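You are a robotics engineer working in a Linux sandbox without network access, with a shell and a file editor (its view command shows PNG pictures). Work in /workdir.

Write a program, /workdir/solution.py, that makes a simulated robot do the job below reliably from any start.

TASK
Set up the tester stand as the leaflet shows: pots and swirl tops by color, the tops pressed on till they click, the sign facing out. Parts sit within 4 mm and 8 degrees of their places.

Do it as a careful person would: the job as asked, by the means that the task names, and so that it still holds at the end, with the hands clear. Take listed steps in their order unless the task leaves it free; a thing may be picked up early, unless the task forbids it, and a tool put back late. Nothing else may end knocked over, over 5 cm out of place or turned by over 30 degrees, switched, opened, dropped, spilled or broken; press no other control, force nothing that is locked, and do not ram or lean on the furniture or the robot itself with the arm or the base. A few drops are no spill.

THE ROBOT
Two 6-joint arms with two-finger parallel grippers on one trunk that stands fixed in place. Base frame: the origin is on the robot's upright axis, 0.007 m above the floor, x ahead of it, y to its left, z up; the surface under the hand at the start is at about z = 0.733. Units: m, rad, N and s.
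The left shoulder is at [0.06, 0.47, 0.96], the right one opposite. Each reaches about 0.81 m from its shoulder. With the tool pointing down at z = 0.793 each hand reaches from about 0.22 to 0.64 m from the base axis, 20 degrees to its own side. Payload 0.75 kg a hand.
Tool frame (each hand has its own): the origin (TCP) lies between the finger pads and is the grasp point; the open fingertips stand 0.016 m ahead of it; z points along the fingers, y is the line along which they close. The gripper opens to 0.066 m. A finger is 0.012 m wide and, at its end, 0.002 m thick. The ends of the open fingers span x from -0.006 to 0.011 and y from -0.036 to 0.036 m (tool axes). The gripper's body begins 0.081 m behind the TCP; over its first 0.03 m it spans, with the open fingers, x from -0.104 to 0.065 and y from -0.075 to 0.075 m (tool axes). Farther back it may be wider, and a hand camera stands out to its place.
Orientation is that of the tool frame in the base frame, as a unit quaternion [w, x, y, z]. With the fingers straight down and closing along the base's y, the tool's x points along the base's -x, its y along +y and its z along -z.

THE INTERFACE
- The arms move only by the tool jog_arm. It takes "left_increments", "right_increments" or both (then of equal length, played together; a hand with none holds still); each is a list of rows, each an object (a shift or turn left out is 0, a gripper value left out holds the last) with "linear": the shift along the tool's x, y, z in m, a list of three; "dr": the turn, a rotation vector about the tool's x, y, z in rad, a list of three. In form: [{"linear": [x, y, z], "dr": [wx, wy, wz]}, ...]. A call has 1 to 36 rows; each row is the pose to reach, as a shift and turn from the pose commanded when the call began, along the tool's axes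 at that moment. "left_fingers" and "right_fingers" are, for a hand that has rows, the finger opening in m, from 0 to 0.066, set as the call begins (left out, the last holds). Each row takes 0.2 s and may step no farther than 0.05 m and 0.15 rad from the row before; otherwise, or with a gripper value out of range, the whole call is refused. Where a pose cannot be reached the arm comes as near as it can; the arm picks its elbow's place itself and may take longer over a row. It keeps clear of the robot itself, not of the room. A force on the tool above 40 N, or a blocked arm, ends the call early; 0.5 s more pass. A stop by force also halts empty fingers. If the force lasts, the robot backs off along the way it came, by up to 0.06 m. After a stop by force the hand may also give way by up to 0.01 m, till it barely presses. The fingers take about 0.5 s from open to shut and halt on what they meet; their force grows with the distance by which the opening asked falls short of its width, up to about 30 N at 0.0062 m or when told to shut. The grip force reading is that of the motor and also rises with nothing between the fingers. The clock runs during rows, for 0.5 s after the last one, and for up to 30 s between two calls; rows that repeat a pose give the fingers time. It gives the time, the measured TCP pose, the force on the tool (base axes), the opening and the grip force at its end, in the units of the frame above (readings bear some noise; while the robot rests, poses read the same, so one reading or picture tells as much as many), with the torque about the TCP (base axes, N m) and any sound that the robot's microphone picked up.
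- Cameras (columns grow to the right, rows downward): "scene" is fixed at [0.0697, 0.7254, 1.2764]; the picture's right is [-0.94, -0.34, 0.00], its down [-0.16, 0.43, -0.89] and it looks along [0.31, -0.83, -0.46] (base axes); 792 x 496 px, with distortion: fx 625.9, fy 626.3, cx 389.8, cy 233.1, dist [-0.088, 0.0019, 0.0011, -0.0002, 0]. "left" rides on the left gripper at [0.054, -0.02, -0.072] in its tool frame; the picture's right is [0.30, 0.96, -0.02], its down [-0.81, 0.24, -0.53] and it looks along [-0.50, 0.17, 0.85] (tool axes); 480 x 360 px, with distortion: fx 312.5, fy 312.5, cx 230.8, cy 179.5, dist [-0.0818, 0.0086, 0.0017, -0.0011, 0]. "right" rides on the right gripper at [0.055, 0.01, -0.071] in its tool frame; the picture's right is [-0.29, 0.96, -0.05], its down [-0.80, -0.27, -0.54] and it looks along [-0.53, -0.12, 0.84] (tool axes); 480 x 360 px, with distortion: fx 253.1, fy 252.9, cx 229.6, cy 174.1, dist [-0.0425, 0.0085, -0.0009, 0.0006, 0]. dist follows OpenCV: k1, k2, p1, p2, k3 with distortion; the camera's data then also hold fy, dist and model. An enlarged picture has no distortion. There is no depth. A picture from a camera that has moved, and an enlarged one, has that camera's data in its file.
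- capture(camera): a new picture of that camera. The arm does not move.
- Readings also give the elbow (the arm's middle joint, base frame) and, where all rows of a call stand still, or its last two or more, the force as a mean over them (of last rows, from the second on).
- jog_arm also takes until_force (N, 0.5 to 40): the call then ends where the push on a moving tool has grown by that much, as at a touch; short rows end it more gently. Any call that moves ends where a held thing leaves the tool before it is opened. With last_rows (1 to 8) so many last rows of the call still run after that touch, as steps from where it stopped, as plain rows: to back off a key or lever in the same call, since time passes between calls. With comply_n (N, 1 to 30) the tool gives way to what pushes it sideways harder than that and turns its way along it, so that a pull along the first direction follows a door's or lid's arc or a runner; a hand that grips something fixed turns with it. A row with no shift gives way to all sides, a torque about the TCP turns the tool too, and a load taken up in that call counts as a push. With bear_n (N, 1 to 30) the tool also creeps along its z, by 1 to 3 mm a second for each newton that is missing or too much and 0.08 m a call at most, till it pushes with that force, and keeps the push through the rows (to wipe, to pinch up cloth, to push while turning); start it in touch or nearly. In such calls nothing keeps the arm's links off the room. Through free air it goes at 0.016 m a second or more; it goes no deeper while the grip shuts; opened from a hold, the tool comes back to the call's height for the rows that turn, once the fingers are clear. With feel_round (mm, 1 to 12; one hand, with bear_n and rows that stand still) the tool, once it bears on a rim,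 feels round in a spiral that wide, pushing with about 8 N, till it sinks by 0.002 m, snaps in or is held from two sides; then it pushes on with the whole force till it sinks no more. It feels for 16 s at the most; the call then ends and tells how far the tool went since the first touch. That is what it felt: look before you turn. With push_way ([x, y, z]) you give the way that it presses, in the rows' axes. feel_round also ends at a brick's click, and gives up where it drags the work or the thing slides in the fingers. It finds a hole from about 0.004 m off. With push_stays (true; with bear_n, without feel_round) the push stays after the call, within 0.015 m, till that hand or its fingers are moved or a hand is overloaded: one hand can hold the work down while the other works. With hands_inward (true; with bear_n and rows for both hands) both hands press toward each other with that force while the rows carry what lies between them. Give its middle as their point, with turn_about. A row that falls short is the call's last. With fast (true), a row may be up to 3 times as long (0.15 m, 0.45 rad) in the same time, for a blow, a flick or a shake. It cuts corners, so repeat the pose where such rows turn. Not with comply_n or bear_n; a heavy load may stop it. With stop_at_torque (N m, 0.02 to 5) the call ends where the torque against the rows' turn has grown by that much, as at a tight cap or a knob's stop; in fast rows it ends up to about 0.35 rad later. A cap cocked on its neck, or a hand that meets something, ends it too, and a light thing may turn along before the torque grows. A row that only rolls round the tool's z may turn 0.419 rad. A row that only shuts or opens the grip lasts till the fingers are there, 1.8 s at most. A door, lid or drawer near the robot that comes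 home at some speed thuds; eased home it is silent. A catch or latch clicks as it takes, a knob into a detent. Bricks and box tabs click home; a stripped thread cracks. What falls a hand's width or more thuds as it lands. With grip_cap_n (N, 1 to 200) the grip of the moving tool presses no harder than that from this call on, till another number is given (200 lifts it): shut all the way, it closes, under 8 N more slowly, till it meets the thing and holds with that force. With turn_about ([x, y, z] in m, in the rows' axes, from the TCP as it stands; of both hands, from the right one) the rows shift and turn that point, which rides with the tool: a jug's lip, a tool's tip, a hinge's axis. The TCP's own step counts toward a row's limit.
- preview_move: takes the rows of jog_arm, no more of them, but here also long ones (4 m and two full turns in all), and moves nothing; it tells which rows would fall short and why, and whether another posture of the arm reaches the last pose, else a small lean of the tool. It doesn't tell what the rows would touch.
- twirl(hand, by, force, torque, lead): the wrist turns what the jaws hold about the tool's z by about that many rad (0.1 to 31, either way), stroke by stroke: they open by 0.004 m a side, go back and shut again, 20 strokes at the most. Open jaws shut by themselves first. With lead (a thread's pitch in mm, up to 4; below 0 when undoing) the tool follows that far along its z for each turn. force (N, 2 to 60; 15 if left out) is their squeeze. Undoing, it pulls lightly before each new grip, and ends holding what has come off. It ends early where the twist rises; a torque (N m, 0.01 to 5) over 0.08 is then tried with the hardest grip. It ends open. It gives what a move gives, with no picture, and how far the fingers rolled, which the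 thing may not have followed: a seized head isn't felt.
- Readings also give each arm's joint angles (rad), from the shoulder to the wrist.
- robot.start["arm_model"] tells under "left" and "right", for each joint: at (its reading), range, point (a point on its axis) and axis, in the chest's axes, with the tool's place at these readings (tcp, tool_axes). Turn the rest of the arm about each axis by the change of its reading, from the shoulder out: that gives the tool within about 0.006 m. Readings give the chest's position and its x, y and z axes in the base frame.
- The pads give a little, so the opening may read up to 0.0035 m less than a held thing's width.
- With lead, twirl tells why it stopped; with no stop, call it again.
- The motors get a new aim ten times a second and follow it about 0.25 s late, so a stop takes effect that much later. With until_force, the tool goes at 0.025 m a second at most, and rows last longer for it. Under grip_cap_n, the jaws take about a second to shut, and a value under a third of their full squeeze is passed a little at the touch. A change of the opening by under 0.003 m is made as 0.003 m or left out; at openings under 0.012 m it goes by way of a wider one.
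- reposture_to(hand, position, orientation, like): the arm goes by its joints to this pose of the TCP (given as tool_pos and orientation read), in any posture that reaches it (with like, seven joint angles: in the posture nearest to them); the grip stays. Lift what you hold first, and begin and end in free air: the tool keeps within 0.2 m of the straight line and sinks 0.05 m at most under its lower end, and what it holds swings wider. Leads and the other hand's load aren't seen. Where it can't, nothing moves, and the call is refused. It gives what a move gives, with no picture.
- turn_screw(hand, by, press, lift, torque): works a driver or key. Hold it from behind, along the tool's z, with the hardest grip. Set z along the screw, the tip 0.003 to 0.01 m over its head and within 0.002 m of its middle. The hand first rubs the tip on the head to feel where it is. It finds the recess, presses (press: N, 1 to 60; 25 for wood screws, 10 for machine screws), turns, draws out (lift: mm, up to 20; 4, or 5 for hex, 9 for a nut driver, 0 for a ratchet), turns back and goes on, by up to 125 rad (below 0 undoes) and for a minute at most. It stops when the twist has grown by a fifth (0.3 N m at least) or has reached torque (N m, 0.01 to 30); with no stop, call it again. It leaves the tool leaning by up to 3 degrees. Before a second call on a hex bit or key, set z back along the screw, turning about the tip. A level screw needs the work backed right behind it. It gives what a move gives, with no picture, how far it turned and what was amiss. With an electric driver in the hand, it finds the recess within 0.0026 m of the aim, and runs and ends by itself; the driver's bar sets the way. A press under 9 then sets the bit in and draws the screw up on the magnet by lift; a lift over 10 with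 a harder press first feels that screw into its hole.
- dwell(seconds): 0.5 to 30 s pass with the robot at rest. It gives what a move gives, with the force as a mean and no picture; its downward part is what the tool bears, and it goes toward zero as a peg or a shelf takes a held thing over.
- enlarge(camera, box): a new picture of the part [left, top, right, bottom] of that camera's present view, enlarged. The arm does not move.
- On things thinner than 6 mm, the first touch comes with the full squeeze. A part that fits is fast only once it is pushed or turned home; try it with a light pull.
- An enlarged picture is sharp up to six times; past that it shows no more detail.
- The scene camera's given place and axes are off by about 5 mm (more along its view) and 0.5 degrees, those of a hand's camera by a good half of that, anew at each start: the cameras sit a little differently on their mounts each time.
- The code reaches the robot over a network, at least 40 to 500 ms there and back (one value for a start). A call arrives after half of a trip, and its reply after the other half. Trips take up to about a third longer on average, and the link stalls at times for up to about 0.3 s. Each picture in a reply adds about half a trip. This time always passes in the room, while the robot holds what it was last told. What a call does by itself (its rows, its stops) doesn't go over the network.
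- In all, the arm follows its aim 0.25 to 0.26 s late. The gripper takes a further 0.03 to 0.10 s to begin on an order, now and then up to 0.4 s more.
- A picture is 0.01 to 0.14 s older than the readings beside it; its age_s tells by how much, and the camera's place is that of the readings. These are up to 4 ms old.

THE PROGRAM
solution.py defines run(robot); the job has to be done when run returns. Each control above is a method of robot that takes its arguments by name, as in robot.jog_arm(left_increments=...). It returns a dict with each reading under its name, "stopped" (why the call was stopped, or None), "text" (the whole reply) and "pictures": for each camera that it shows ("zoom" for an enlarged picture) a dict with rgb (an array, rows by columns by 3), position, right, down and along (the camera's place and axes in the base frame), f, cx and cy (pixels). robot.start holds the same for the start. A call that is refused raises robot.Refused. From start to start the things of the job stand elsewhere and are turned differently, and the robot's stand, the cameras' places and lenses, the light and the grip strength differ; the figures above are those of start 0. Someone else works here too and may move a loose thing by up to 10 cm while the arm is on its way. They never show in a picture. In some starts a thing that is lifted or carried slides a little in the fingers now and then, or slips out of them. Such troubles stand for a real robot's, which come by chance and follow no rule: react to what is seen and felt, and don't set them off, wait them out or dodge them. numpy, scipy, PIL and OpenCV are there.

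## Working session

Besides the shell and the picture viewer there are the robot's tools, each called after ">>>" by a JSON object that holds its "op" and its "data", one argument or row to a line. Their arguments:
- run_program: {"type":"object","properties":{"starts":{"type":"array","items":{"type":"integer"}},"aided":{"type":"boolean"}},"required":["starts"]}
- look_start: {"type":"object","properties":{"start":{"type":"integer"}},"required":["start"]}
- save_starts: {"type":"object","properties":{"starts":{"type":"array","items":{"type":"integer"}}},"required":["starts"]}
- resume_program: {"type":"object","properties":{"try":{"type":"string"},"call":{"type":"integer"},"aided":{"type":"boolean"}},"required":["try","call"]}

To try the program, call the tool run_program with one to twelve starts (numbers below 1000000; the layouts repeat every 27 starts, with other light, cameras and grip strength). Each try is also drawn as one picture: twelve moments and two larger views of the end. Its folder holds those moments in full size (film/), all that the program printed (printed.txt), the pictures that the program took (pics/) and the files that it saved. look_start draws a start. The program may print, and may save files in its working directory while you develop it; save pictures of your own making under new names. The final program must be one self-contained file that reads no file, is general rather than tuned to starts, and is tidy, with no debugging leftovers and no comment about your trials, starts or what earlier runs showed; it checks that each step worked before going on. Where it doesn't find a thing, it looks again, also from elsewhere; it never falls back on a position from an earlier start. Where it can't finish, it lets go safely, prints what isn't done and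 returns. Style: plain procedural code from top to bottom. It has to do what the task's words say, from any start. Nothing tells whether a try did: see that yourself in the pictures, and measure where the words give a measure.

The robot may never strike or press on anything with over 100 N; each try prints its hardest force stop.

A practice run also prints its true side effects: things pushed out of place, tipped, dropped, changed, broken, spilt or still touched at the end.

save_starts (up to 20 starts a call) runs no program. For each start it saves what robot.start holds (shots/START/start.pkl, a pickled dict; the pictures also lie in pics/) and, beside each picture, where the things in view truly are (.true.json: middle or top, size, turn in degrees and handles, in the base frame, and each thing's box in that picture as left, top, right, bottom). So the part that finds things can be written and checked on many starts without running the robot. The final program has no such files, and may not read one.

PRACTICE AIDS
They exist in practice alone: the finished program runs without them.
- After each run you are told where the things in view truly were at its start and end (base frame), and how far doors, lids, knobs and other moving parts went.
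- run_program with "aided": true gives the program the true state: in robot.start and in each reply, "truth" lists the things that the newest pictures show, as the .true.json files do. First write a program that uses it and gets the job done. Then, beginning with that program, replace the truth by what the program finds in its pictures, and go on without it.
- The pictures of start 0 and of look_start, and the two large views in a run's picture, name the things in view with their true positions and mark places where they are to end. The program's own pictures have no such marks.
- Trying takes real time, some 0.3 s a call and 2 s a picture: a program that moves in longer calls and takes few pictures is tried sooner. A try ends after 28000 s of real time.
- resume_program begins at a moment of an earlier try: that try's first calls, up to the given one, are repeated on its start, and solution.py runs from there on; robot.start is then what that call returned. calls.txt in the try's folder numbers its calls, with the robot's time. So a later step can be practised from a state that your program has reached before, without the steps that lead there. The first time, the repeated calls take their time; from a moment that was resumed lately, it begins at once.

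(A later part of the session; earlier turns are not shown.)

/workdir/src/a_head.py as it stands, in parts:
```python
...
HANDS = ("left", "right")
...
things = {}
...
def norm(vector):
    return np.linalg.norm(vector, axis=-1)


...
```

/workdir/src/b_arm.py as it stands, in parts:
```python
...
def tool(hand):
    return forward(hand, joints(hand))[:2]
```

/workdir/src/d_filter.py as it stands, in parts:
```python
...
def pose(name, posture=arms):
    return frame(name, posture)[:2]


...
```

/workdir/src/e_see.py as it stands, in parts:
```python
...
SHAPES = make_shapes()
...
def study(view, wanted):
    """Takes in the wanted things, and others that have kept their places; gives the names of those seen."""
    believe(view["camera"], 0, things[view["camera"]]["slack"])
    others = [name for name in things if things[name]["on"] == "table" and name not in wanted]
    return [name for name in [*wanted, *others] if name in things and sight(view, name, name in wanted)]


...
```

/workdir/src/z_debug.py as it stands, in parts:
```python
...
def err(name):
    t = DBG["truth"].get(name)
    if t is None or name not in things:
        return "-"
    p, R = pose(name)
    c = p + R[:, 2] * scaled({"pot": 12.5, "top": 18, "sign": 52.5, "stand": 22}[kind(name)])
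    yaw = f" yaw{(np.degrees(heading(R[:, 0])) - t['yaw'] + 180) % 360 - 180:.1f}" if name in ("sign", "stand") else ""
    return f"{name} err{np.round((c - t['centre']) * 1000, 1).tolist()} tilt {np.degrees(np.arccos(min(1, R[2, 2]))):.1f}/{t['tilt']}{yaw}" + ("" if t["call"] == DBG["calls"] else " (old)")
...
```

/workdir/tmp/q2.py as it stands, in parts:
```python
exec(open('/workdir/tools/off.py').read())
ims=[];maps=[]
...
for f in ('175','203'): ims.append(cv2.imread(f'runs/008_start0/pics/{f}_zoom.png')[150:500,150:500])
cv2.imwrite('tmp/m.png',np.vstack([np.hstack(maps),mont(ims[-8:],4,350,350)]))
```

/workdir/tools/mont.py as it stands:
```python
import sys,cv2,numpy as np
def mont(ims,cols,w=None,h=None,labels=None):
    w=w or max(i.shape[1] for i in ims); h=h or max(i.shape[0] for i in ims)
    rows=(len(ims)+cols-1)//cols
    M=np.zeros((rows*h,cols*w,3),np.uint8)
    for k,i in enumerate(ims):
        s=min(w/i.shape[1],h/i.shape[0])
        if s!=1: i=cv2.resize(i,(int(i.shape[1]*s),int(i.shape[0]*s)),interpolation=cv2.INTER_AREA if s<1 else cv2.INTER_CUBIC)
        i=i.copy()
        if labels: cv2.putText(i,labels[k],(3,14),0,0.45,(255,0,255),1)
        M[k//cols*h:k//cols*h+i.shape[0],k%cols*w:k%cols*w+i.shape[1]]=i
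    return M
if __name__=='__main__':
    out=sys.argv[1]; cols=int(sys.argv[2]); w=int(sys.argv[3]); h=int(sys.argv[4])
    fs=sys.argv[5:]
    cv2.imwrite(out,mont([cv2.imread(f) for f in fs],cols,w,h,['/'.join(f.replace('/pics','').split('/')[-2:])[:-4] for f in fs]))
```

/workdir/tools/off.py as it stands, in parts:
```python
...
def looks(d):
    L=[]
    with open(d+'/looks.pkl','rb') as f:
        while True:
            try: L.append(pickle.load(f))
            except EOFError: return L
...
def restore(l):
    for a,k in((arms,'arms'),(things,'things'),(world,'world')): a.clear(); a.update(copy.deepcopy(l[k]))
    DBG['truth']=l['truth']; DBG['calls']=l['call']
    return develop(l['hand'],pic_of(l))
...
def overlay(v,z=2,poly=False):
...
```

```bash
cd /workdir && grep -v guesses runs/010_start4/out.txt | cut -c1-200 | sed -n '1,26p;60,80p'; grep -v guesses runs/010_start6/out.txt | cut -c1-200 | tail -32
cat > tools/lk.py <<'EOF'
# lk.py cols zoom run:call,call ... : re-run looks offline with overlay (wanted = held + stand + things near the tool)
exec(open('/workdir/tools/off.py').read())
ims=[];lab=[]
for a in sys.argv[3:]:
    if a=='-p': continue
    d,cs=a.split(':'); L={l['call']:l for l in looks('runs/'+d.replace('_','_start'))}
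    for c in cs.split(','):
        l=L[int(c)]; v=restore(l); p=tool(l['hand'])[0]
        W=[n for n in SHAPES if n in things and (n=='stand' or things[n]['on'] in HANDS or norm((pose(n)[0]-p)[:2])<.04)]
        seen=study(v,W); print(d,c,*[f"{err(n)} {n in seen} {v['notes'][n]['score']:.2f} n{len(v['notes'][n].get('miss',[]))} chi{v['notes'][n].get('chi',-1):.0f};" for n in W])
        ims.append(overlay(v,float(sys.argv[2]),'-p' in sys.argv)); lab.append(d+' '+c)
cv2.imwrite('tmp/m.png',mont(ims,int(sys.argv[1]),labels=lab))
EOF
grep -h -B1 SETB runs/010_start*/out.txt | cut -c1-260
```

```text
[47 #28] stock [0.749] [0.965] stand err[5.2, 5.8, -0.3] tilt 0.0/0 yaw0.9 sign err[8.2, 7.7, -0.5] tilt 0.5/0 yaw0.8 []
[47 #28] plan red pot ('right', np.float64(0.17453292519943295)) 2 [ 0.38  -0.     0.749] [0.064 0.031] 8.166423267932615
[66 #30] look red pot err[7.9, 4.3, -0.8] tilt 0.0/0 True 0.97 chi0;
[70 #33] servo ok 3 [ 0.5 -0.3  3.8] turn [ 0.5 -0.1  0. ] F [ 1.2  0.  -0.6]
[70 #34] look red pot err[8.0, 4.2, -1.1] tilt 0.0/0 True 0.97 chi1;
[74 #38] servo ok 4 [ 0.8 -0.1  1.2] turn [ 0.2 -0.2 -0.1] F [ 0.3  0.2 -0.6]
[78 #41] look red pot err[8.6, 4.3, -1.1] tilt 1.6/1 True 0.97 chi1;
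[82 #43] look red pot err[6.3, 4.8, -1.6] tilt 1.1/1 True 0.96 chi0;
[89 #49] servo FAILED 6 [0.7 2.3 3.1] turn [ 0.6 -0.3 -0.1] F [-0.4 -0.5 -1.2]
[95 #53] look red pot err[5.4, 3.9, -0.8] tilt 0.0/0 True 0.96 chi0;
[95 #53] plan red pot ('left', np.float64(0.17453292519943295)) 1 [0.517 0.111 0.773] [0.031 0.039] 4.07061402869648
[104 #56] look red pot err[5.4, 3.9, -1.0] tilt 0.0/0 True 0.95 chi1;
[110 #60] servo ok 4 [ 0.4 -0.7  4.2] turn [-0.6 -0.4  0. ] F [ 2.5 -3.  -1.2]
[110 #61] look red pot err[5.3, 3.9, -1.1] tilt 0.0/0 True 0.96 chi0;
[114 #64] servo ok 3 [-0.7  0.2  0. ] turn [-0.1  0.   0. ] F [ 2.5 -4.3 -1.4]
[118 #67] look red pot err[5.0, 3.5, -0.7] tilt 1.3/1 True 0.96 chi1;
[121 #69] look stand err[4.6, 6.1, -0.5] tilt 0.0/0 yaw1.0 True 0.95 chi5; red pot err[3.8, 6.0, -0.5] tilt 1.3/1 True 0.96 chi1;
[127 #75] servo ok 6 [ 0.  -0.4  0.6] turn [-0.  -0.1 -0.1] F [ 4.3 -3.9 -1.3]
[129 #76] servo ok 1 [-0.3 -0.3 -1.2] turn [-0.1 -0.   0. ] F [-1.3  2.4  2.4]
[134 #80] look stand err[4.5, 6.0, -0.5] tilt 0.0/0 yaw1.0 True 0.96 chi0; red pot err[3.0, 6.3, -0.6] tilt 0.0/0 True 0.97 chi1;
[134 #80] plan orange pot ('left', np.float64(0.3490658503988659)) 1 [0.523 0.056 0.773] [0.27  0.231] 4.501350795792928
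[136 #82] look orange pot err[0.8, 5.8, -0.6] tilt 0.0/0 True 0.96 chi0;
[139 #84] servo ok 2 [ 0.4 -1.   1.3] turn [-0.7 -0.4 -0. ] F [-1.1  0.8 -0.1]
[139 #85] look orange pot err[0.8, 5.8, -0.9] tilt 0.0/0 True 0.96 chi0;
[144 #89] servo ok 4 [0.6 0.1 1.2] turn [-0.2 -0.3 -0.5] F [-0.7  0.1 -1.5]
[148 #92] look orange pot err[1.5, 5.0, -0.5] tilt 2.1/2 True 0.97 chi4;
[276 #191] look stand err[4.4, 6.1, -0.1] tilt 0.0/0 yaw1.0 True 0.94 chi1; blue pot err[6.1, 6.8, -0.4] tilt 0.2/0 True 0.96 chi1;
[276 #191] plan red top ('right', np.float64(0.17453292519943295)) 2 [ 0.38  -0.     0.749] [0.03  0.031] 8.131448475995864
[280 #193] look red top err[6.8, 5.7, 0.0] tilt 0.0/0 True 0.90 chi1;
[285 #197] servo ok 4 [1.3 0.9 3.3] turn [ 0.2 -0.5 -0.2] F [ 4.1  2.2 -1.6]
[285 #198] look red top err[6.8, 5.7, 0.0] tilt 0.0/0 True 0.91 chi1;
[286 #199] servo ok 1 [0.3 1.  0.1] turn [ 0.1 -0.2  0.4] F [-1.1 -1.2  0.7]
[290 #202] look red top err[6.3, 6.0, 0.2] tilt 1.8/2 True 0.91 chi1;
[294 #204] look red top err[3.8, 4.1, -0.6] tilt 1.1/1 True 0.91 chi1;
[297 #207] servo ok 3 [-0.8  0.8  1.3] turn [ 0.2 -0.1  0.1] F [ 1.4  2.3 -0.8]
[303 #211] look red top err[4.1, 3.8, 0.0] tilt 0.0/0 True 0.89 chi0;
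[303 #211] plan red top ('left', np.float64(0.17453292519943295)) 1 [0.516 0.111 0.793] [0.031 0.038] 4.069540541673539
[312 #214] look red top err[4.3, 4.0, 0.0] tilt 0.0/0 True 0.90 chi1;
[316 #217] servo ok 3 [ 1.5 -0.9  4.9] turn [-0.5 -0.5 -0. ] F [ 2.8 -5.3 -2. ]
[316 #218] look red top err[4.3, 4.0, 0.0] tilt 0.0/0 True 0.90 chi1;
[322 #223] servo ok 5 [ 0.  -0.3  1. ] turn [-0.3 -0.   0.3] F [-0.2 -0.3 -1.9]
[326 #226] look red top err[3.7, 4.7, -0.4] tilt 1.1/2 True 0.90 chi2;
[329 #228] look stand err[4.5, 6.1, -0.1] tilt 0.0/0 yaw0.9 True 0.80 chi1; red pot err[3.1, 6.3, -0.2] tilt 0.0/0 False 0.97 chi-1; red top err[2.8, 5.9, -1.0] tilt 0.6/2 True 0.90 chi2;
[329 #228] SETBACK red top the red pot is not where it was
[332 #230] plan red top ('left', np.float64(0.17453292519943295)) 1 [0.516 0.111 0.793] [0.    0.039] 4.038599748734458
[239 #155] found blue pot err[-0.1, 0.0, -1.4] tilt 0.0/0
[239 #155] plan blue pot ('right', np.float64(0.0)) 1 [0.317 0.014 0.77 ] [0.048 0.053] 4.1010706435775885
[243 #157] look blue pot err[-0.2, 0.2, -1.3] tilt 0.0/0 True 0.90 chi1;
[246 #159] servo ok 2 [-0.6 -0.6  0.4] turn [ 0.2 -0.2 -0.1] F [-1.   0.9  1.5]
[246 #160] look blue pot err[-0.3, 0.2, -1.2] tilt 0.0/0 True 0.90 chi2;
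[248 #162] servo ok 2 [ 1.   0.4 -0.1] turn [ 0.3 -0.5  0.3] F [-0.1 -0.9  1.4]
[252 #165] look blue pot err[-1.2, 0.4, -1.9] tilt 1.1/1 True 0.92 chi1;
[257 #167] look stand err[-1.1, 0.3, -2.0] tilt 0.0/0 yaw0.0 True 0.95 chi1; blue pot err[-1.5, -0.4, -0.6] tilt 1.9/2 True 0.91 chi1;
[267 #176] servo ok 9 [0.6 0.3 0.9] turn [ 0.2 -0.1 -0.4] F [-0.3  1.1 -1.4]
[268 #177] servo ok 1 [ 0.3 -0.8 -0.7] turn [-0.1 -0.2 -0.1] F [-0.6 -0.4  0.5]
[273 #181] look stand err[-1.0, 0.2, -2.0] tilt 0.0/0 yaw-0.0 True 0.94 chi1; blue pot err[-0.7, -0.3, -2.1] tilt 0.5/0 True 0.94 chi3;
[273 #181] plan red top ('left', np.float64(0.7853981633974483)) 1 [ 0.546 -0.088  0.792] [0.604 2.765] 7.369014451637227
[282 #184] look red top err[-1.5, 0.5, -1.3] tilt 0.0/0 True 0.92 chi4;
[285 #186] servo ok 2 [ 1.1 -1.  -0.3] turn [-0.5 -1.2 -0. ] F [-1.4  1.7  2.2]
[285 #187] look red top err[-1.5, 0.5, -1.2] tilt 0.0/0 True 0.93 chi1;
[288 #189] servo ok 2 [-0.6 -0.8 -0.2] turn [-0.4 -0.8 -0.4] F [-1.1  2.3  3. ]
[292 #192] look red top err[-0.8, 0.3, -1.3] tilt 2.4/1 True 0.94 chi2;
[296 #194] look stand err[-0.8, -0.0, -1.8] tilt 0.0/0 yaw-0.1 True 0.96 chi3; red pot err[-1.5, -0.2, -2.3] tilt 0.5/0 True 0.95 chi3; red top err[-0.5, -0.0, -2.6] tilt 2.2/1 True 0.93 chi0;
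[299 #196] servo ok 2 [-0.2  0.5  1.3] turn [-0.2 -0.1  0.2] F [0.2 0.2 1.1]
[304 #200] servo FAILED 4 [-0.  -0.3  1.7] turn [-0.3  0.1  0.1] F [ 5.4 -7.1  2.3]
[306 #201] EVENT left {'heard': 'snap'}
[306 #201] press 6 [-0.2  0.7 -1.4] [-2.2  1.9 15. ]
[313 #205] look stand err[-0.7, -0.2, -1.8] tilt 0.0/0 yaw-0.1 True 0.94 chi3; red top err[-1.1, -0.3, -1.4] tilt 0.1/0 True 0.93 chi2;
[313 #205] plan orange top ('right', np.float64(0.3490658503988659)) 1 [ 0.489 -0.063  0.792] [0.125 0.145] 4.269346946333965
[323 #208] look orange top err[-0.9, 0.1, -1.1] tilt 0.0/0 True 0.93 chi3;
[326 #210] servo ok 2 [ 1.9 -0.   2.5] turn [ 0.  -0.5  0. ] F [-2.6 -0.9 -0.5]
[326 #211] look orange top err[-1.0, 0.2, -1.1] tilt 0.0/0 True 0.93 chi2;
[334 #217] servo ok 6 [-0.1 -0.   0.6] turn [ 0.1 -0.3  0.2] F [-1.  -0.7 -0.9]
[338 #220] look orange top err[-1.5, 0.3, -2.5] tilt 1.8/1 True 0.94 chi4;
[342 #222] look stand err[-0.7, -0.0, -1.7] tilt 0.0/0 yaw-0.1 True 0.96 chi3; orange pot err[-0.7, 0.1, -2.0] tilt 0.0/0 False 0.96 chi-1; orange top err[-1.6, 0.3, -2.1] tilt 1.0/1 True 0.93 chi3;
[342 #222] SETBACK orange top the orange pot is not where it was
[346 #224] plan orange top ('right', np.float64(0.3490658503988659)) 1 [ 0.489 -0.063  0.793] [0.    0.145] 4.144811232614504
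[265 #218] look stand err[-1.3, -1.3, -0.4] tilt 0.0/0 yaw-0.2 True 0.96 chi1; red pot err[-0.1, -1.7, 0.3] tilt 0.3/0 False 0.97 chi-1; red top err[-0.6, -0.6, -0.8] tilt 1.8/1 True 0.94 chi1;
[265 #218] SETBACK red top the red pot is not where it was
--
[329 #228] look stand err[4.5, 6.1, -0.1] tilt 0.0/0 yaw0.9 True 0.80 chi1; red pot err[3.1, 6.3, -0.2] tilt 0.0/0 False 0.97 chi-1; red top err[2.8, 5.9, -1.0] tilt 0.6/2 True 0.90 chi2;
[329 #228] SETBACK red top the red pot is not where it was
--
[229 #149] look blue pot err[85.4, 43.9, -1.6] tilt 0.0/0 False -0.00 chi-1;
[229 #149] SETBACK blue pot the blue pot is not where it was
--
[342 #222] look stand err[-0.7, -0.0, -1.7] tilt 0.0/0 yaw-0.1 True 0.96 chi3; orange pot err[-0.7, 0.1, -2.0] tilt 0.0/0 False 0.96 chi-1; orange top err[-1.6, 0.3, -2.1] tilt 1.0/1 True 0.93 chi3;
[342 #222] SETBACK orange top the orange pot is not where it was
```

```bash
cd /workdir && ls src tools runs && wc -l src/* && cat tools/build.sh && cat src/a_head.py src/b_arm.py src/c_move.py
```

```text
runs:
002_start0
003_start0
004_start0
004_start5
004_start8
005_start5
005_start8
006_start0
007_start0
008_start0
009_start1
009_start10
009_start11
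009_start12
009_start29
009_start33
009_start4
009_start7
010_start0
010_start4
010_start6

src:
a_head.py
b_arm.py
c_move.py
d_filter.py
e_see.py
f_plan.py
g_find.py
h_parts.py
k_run.py
z_debug.py

tools:
ba.py
build.sh
exp6.py
fing.py
kfit.py
kin.py
lk.py
mont.py
off.py
sv.py
tr.py
vis0.py
   69 src/a_head.py
   77 src/b_arm.py
  132 src/c_move.py
   84 src/d_filter.py
  269 src/e_see.py
  106 src/f_plan.py
  199 src/g_find.py
  213 src/h_parts.py
   54 src/k_run.py
   49 src/z_debug.py
 1252 total
#!/bin/bash
# build.sh [final | experiment.py]
cd /workdir
if [ "$1" = final ]; then
  cat src/[a-y]_*.py | grep -v '# DEBUG' | sed -e :a -e '/^\n*$/{$d;N;ba' -e '}' > solution.py
else
  cat src/[a-z]_*.py $1 > solution.py
fi
python3 -m py_compile solution.py && wc -l solution.py
"""Sets up the lip balm tester stand: pots into their rings, tops pressed on, sign into its slot.

The hand cameras find the parts by fitting their outlines. One Kalman filter holds the poses of all
parts together with the table's height, the kit's size and the errors of the arms and cameras.
"""
import itertools

import cv2
import numpy as np
from scipy.spatial.transform import Rotation

HANDS = ("left", "right")
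OTHER = {"left": "right", "right": "left"}
SIDE = {"left": 1, "right": -1}
UP = np.array([0.0, 0.0, 1.0])
EYE = np.eye(3)
MM = 0.001
NEVER = 1000.0  # the cost of what cannot be done

PINCH = np.array([3.5, 0, 14]) * MM  # where the fingertips hold a part, in the tool frame
STIFFNESS = np.array([43, 265, 227, 10.4, 37, 10.4])  # N m / rad, shoulder to wrist
WIDE = 66 * MM

COLOURS = ("red", "orange", "yellow", "green", "blue")  # the rings, from the left as seen from the front
HUES = np.radians([1, 25, 48, 125, -134])
HUE_WIDTHS = np.radians([14, 13, 15, 36, 40])
GREEN, DARK = 3, 5
POTS = [colour + " pot" for colour in COLOURS]
TOPS = [colour + " top" for colour in COLOURS]

# The kit in mm at its nominal size. Each thing's origin is the middle of its foot; the stand's front is -y.
PITCH, RING_Y, DECK, SHOULDER = 58, -8, 26, 20.3
SLOT_Y, SLOT_TOP = 43, 44
SIGN_WIDTH, SIGN_HEIGHT = 120, 105
RADIUS = 16.8

arms = {}
things = {}
world = {}


class Setback(Exception):
    """A step did not work out and may be tried again."""


def rot(vector):
    return Rotation.from_rotvec(vector).as_matrix()


def rotvec(matrix):
    return Rotation.from_matrix(matrix).as_rotvec()


def about(axis, angle):
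    return rot(np.multiply.outer(angle, EYE[axis]))


def norm(vector):
    return np.linalg.norm(vector, axis=-1)


def heading(vector):
    return np.arctan2(vector[1], vector[0])


def kind(name):
    return name.split()[-1]


# ---------------------------------------------------------------- arm model

def forward(hand, q):
    """Pinch point, tool axes, joint points and joint axes at the joint angles q."""
    upper, fore, tool = arms[hand]["lengths"]
    point, R, points, axes = arms[hand]["shoulder"], EYE, [], []
    turns = rot(q[:, None] * EYE[[2, 1, 1, 2, 1, 2]])
    for axis, turn, length in zip((2, 1, 1, 2, 1, 2), turns, (0, upper, fore, 0, tool, 0)):
        points.append(point)
        axes.append(R[:, axis])
        R = R @ turn
        point = point + length * R[:, 2]
    return point + R @ PINCH, R, np.array(points), np.array(axes)


def jacobian(hand, q, offset=(0, 0, 0)):
    p, R, points, axes = forward(hand, q)
    return np.vstack([np.cross(axes, p + R @ offset - points).T, axes.T])


def inverse(hand, p, R):
    """Joint angles for one pose or many; beyond reach the elbow comes out nearly straight."""
    upper, fore, tool = arms[hand]["lengths"]
    wrist = p - R @ (PINCH + tool * UP) - arms[hand]["shoulder"]
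    waist = np.arctan2(wrist[..., 1], wrist[..., 0])
    elbow = np.arccos(np.clip((norm(wrist) ** 2 - upper ** 2 - fore ** 2) / (2 * upper * fore), -1, 0.99))
    shoulder = (np.arctan2(norm(wrist[..., :2]), wrist[..., 2])
                - np.arctan2(fore * np.sin(elbow), upper + fore * np.cos(elbow)))
    W = np.swapaxes(about(2, waist) @ about(1, shoulder + elbow), -1, -2) @ R
    roll = (np.arctan2(W[..., 1, 2], W[..., 0, 2]) + np.pi / 2) % np.pi - np.pi / 2
    W = about(2, -roll) @ W
    pitch = np.arctan2(W[..., 0, 2], W[..., 2, 2])
    spin = np.arctan2(W[..., 1, 0], W[..., 1, 1])
    return np.stack([waist, shoulder, elbow, roll, pitch, spin], -1)


def joint_step(hand, q, shift, turn, damping=0.03, offset=(0, 0, 0)):
    """The joint change that makes the shift, and as much of the turn as comes cheaply."""
    weights = np.array([1, 1, 1, 0.04, 0.04, 0.04])
    J = jacobian(hand, q, offset) * weights[:, None]
    return np.linalg.solve(J.T @ J + damping ** 2 * np.eye(6), J.T @ (np.r_[shift, turn] * weights))


def set_up_arm(start, hand):
    model = {key: np.array(value) for key, value in start["arm_model"][hand].items()}
    real = norm(model["axis"]) > 0.5
    points, tcp = model["point"][real] + start["chest position"], model["tcp"] + start["chest position"]
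    w, x, y, z = start[hand + "_orientation"]
    read = Rotation.from_quat([x, y, z, w]).as_matrix()
    R = rot(rotvec(min(model["tool_axes"], model["tool_axes"].T, key=lambda axes: np.abs(axes - read).sum())))
    arm = arms[hand] = {"shoulder": points[1], "lengths": norm(np.diff([*points[[1, 2, 4]], tcp], axis=0))}
    q = inverse(hand, tcp + R @ PINCH, R)
    arm["signs"] = np.sign(np.sum(forward(hand, q)[3] * model["axis"][real], axis=1))
    arm["zero"] = q - arm["signs"] * model["at"][real]
    arm["limits"] = np.sort(arm["zero"] + arm["signs"] * model["range"][real].T, axis=0)
    arm.update(command=q, in_step=False, holds=None, heard="")
    read_arm(start, hand)


def read_arm(reply, hand):
    arm = arms[hand]
    q = arm["zero"] + arm["signs"] * np.delete(reply[hand + "_joint angles"], 2)
    p, R, _, _ = forward(hand, q)
    arm["reading"] = q + joint_step(hand, q, reply[hand + "_tool_pos"] + R @ PINCH - p, np.zeros(3), 0.1)
    arm["opening"] = reply[hand + "_opening"]
    arm["force"] = np.array(reply[hand + "_wrist_force"])


def joints(hand):
    """The true joint angles: the readings with their estimated offsets."""
    return arms[hand]["reading"] + value(hand + " joints")


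def tool(hand):
    return forward(hand, joints(hand))[:2]


# ---------------------------------------------------------------- motion

def play(hand, path, fingers=None):
    """Commands a list of true joint angles, one a row."""
    arm = arms[hand]
    low, high = arm["limits"] + [[0.002, 0.002, 0.25, 0.002, 0.002, 0.002], [-0.002] * 6]
    for first in range(0, len(path), 36):
        rows = np.clip(path[first:first + 36] - value(hand + " joints"), low, high)
        p0, R0, _, _ = forward(hand, arm["command"])
        order = {hand + "_increments": [
            {"linear": (R0.T @ (p - R @ PINCH - p0) + PINCH).tolist(), "dr": rotvec(R0.T @ R).tolist()}
            for p, R, _, _ in (forward(hand, q) for q in rows)]}
        if fingers is not None:
            order[hand + "_fingers"] = float(fingers)
        reply = world["robot"].jog_arm(**order)
        for each in HANDS:
            read_arm(reply, each)
        arm["command"] = rows[-1]
        arm["heard"] += str(reply.get("heard") or "")
        log_play(hand, reply)  # DEBUG
        if reply["stopped"]:
            arm.update(command=arm["reading"], in_step=False)
            raise Setback(f"the {hand} arm was stopped: {reply['stopped']}")


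def fall_in_step(hand):
    """Rows count from the last command, which a stop shifts; this sets it anew. The hand must be in free air."""
    arm = arms[hand]
    q = np.clip(arm["reading"], *(arm["limits"] + [[0.02], [-0.02]]))
    p, R, _, _ = forward(hand, q)
    reply = world["robot"].reposture_to(
        hand=hand, position=(p - R @ PINCH).tolist(), orientation=np.roll(Rotation.from_matrix(R).as_quat(), 1).tolist(),
        like=np.insert((q - arm["zero"]) * arm["signs"], 2, 0).tolist())
    read_arm(reply, hand)
    arm.update(command=q, in_step=True)
    log_play(hand, reply)  # DEBUG


def commanded(hand):
    return arms[hand]["command"] + value(hand + " joints")


def grip(hand, opening):
    play(hand, [commanded(hand)] * 4, opening)


def usual_lag(hand, q):
    """How far the command must lead each joint against friction, as its angle falls (row 0) and grows (row 1)."""
    reach = norm((forward(hand, q)[2][4] - arms[hand]["shoulder"])[:2])
    return np.array([[-4, -max(5, 60 * (reach - 0.2)), -9, -3, -6, -5], [4, 6, 4, 3, 2, 5]]) / 1000


def lead(lag, way):
    return lag.mean(axis=0) + np.clip(way, -1, 1) * (lag[1] - lag[0]) / 2


def line(hand, q0, q1, step):
    """Joint angles from q0 to q1 with the pinch point on a straight line."""
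    p0, p1 = forward(hand, q0)[0], forward(hand, q1)[0]
    fine = []
    for share in np.linspace(0, 1, 3 + int(np.abs(q1 - q0).max() / 0.08)):
        q = q0 + share * (q1 - q0)
        R = forward(hand, q)[1]
        for _ in range(2):
            p, now, _, _ = forward(hand, q)
            q = q + joint_step(hand, q, p0 + share * (p1 - p0) - p, rotvec(R @ now.T))
        fine.append(q)
    places, axes = zip(*(forward(hand, q)[:2] for q in fine))
    turns = [norm(rotvec(a.T @ b)) for a, b in zip(axes, axes[1:])]
    rows = np.r_[0, np.cumsum(np.max([norm(np.diff(places, axis=0)) / step, np.array(turns) / 0.1,
                                      np.abs(np.diff(fine, axis=0)).max(axis=1) / 0.16], axis=0))]
    marks = np.linspace(0, rows[-1], int(rows[-1] + 1.99))[1:]
    return list(np.array([np.interp(marks, rows, column) for column in np.array(fine).T]).T)


def route(hand, poses, step):
    path = [joints(hand)]
    for p, R in poses:
        path += line(hand, path[-1], inverse(hand, p, R), step)
    return path


def steps(hand, path, size):
    """The path from the last command on, with rows put in so that none turns the tool or a joint too far."""
    rows = [commanded(hand)]
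    for q in path:
        (p0, R0, _, _), (p1, R1, _, _) = forward(hand, rows[-1]), forward(hand, q)
        length = max(norm(rotvec(R0.T @ R1)), np.abs(q - rows[-1]).max() * 0.7, norm(p1 - p0) * 3)
        rows += list(np.linspace(rows[-1], q, int(length / size) + 2)[1:])
    return rows[1:]


def follow(hand, path, fingers=None):
    path = [q + lead(usual_lag(hand, q), (q - last) / 0.003) for last, q in zip(path, path[1:] or path)]
    play(hand, steps(hand, path + path[-1:] * 2, 0.135), fingers)
    arms[hand]["lag"] = usual_lag(hand, joints(hand))


def move(hand, p, R, step=0.012):
    follow(hand, route(hand, [(p, R)], step))


def rise(hand, height):
    p, R = tool(hand)
    move(hand, p + height * UP, R)


def servo(hand, p, R, across=MM, height=1.5 * MM, tries=12, sink=12 * MM, marks=np.zeros((1, 3))):
    """Steps toward the pose till the marks, which ride on the tool, are in place, and sinks only while they are
    roughly in line. What a step falls short by is learnt for the next."""
    lag = arms[hand]["lag"]
    for count in range(tries + 1):
        q, (here, axes) = joints(hand), tool(hand)
        errors = p - here + marks @ (R - axes).T
        error, aside = errors.mean(axis=0), norm(errors[:, :2]).max()
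        there = aside < across and abs(error[2]) < height
        if there or count == tries or norm(arms[hand]["force"]) > 22:
            log(f"servo {'ok' if there else 'FAILED'} {count} {np.round(error * 1000, 1)} turn {np.round(np.degrees(rotvec(R @ axes.T)), 1)} F {arms[hand]['force']}")  # DEBUG
            return there
        error[2] = max(error[2], -sink, min(0, error[2] + 2 * (aside - across - MM)))
        step = joint_step(hand, q, error, rotvec(R @ axes.T), 0.02, marks.mean(axis=0))
        way = np.clip(step / 0.002, -1, 1)
        play(hand, steps(hand, [q + step + lead(lag, way)], 0.025))
        lag += np.clip(step - (joints(hand) - q), -0.012, 0.012) * (0.35 + 0.2 * np.array([-way, way]))


def bear(hand, q, force):
    """Leans on what the hand touches at the joint angles q with this force, through the joints' springs."""
    torque = jacobian(hand, q)[:3].T @ force
    play(hand, steps(hand, [q + torque / STIFFNESS + lead(usual_lag(hand, q), torque)], 0.02))
```

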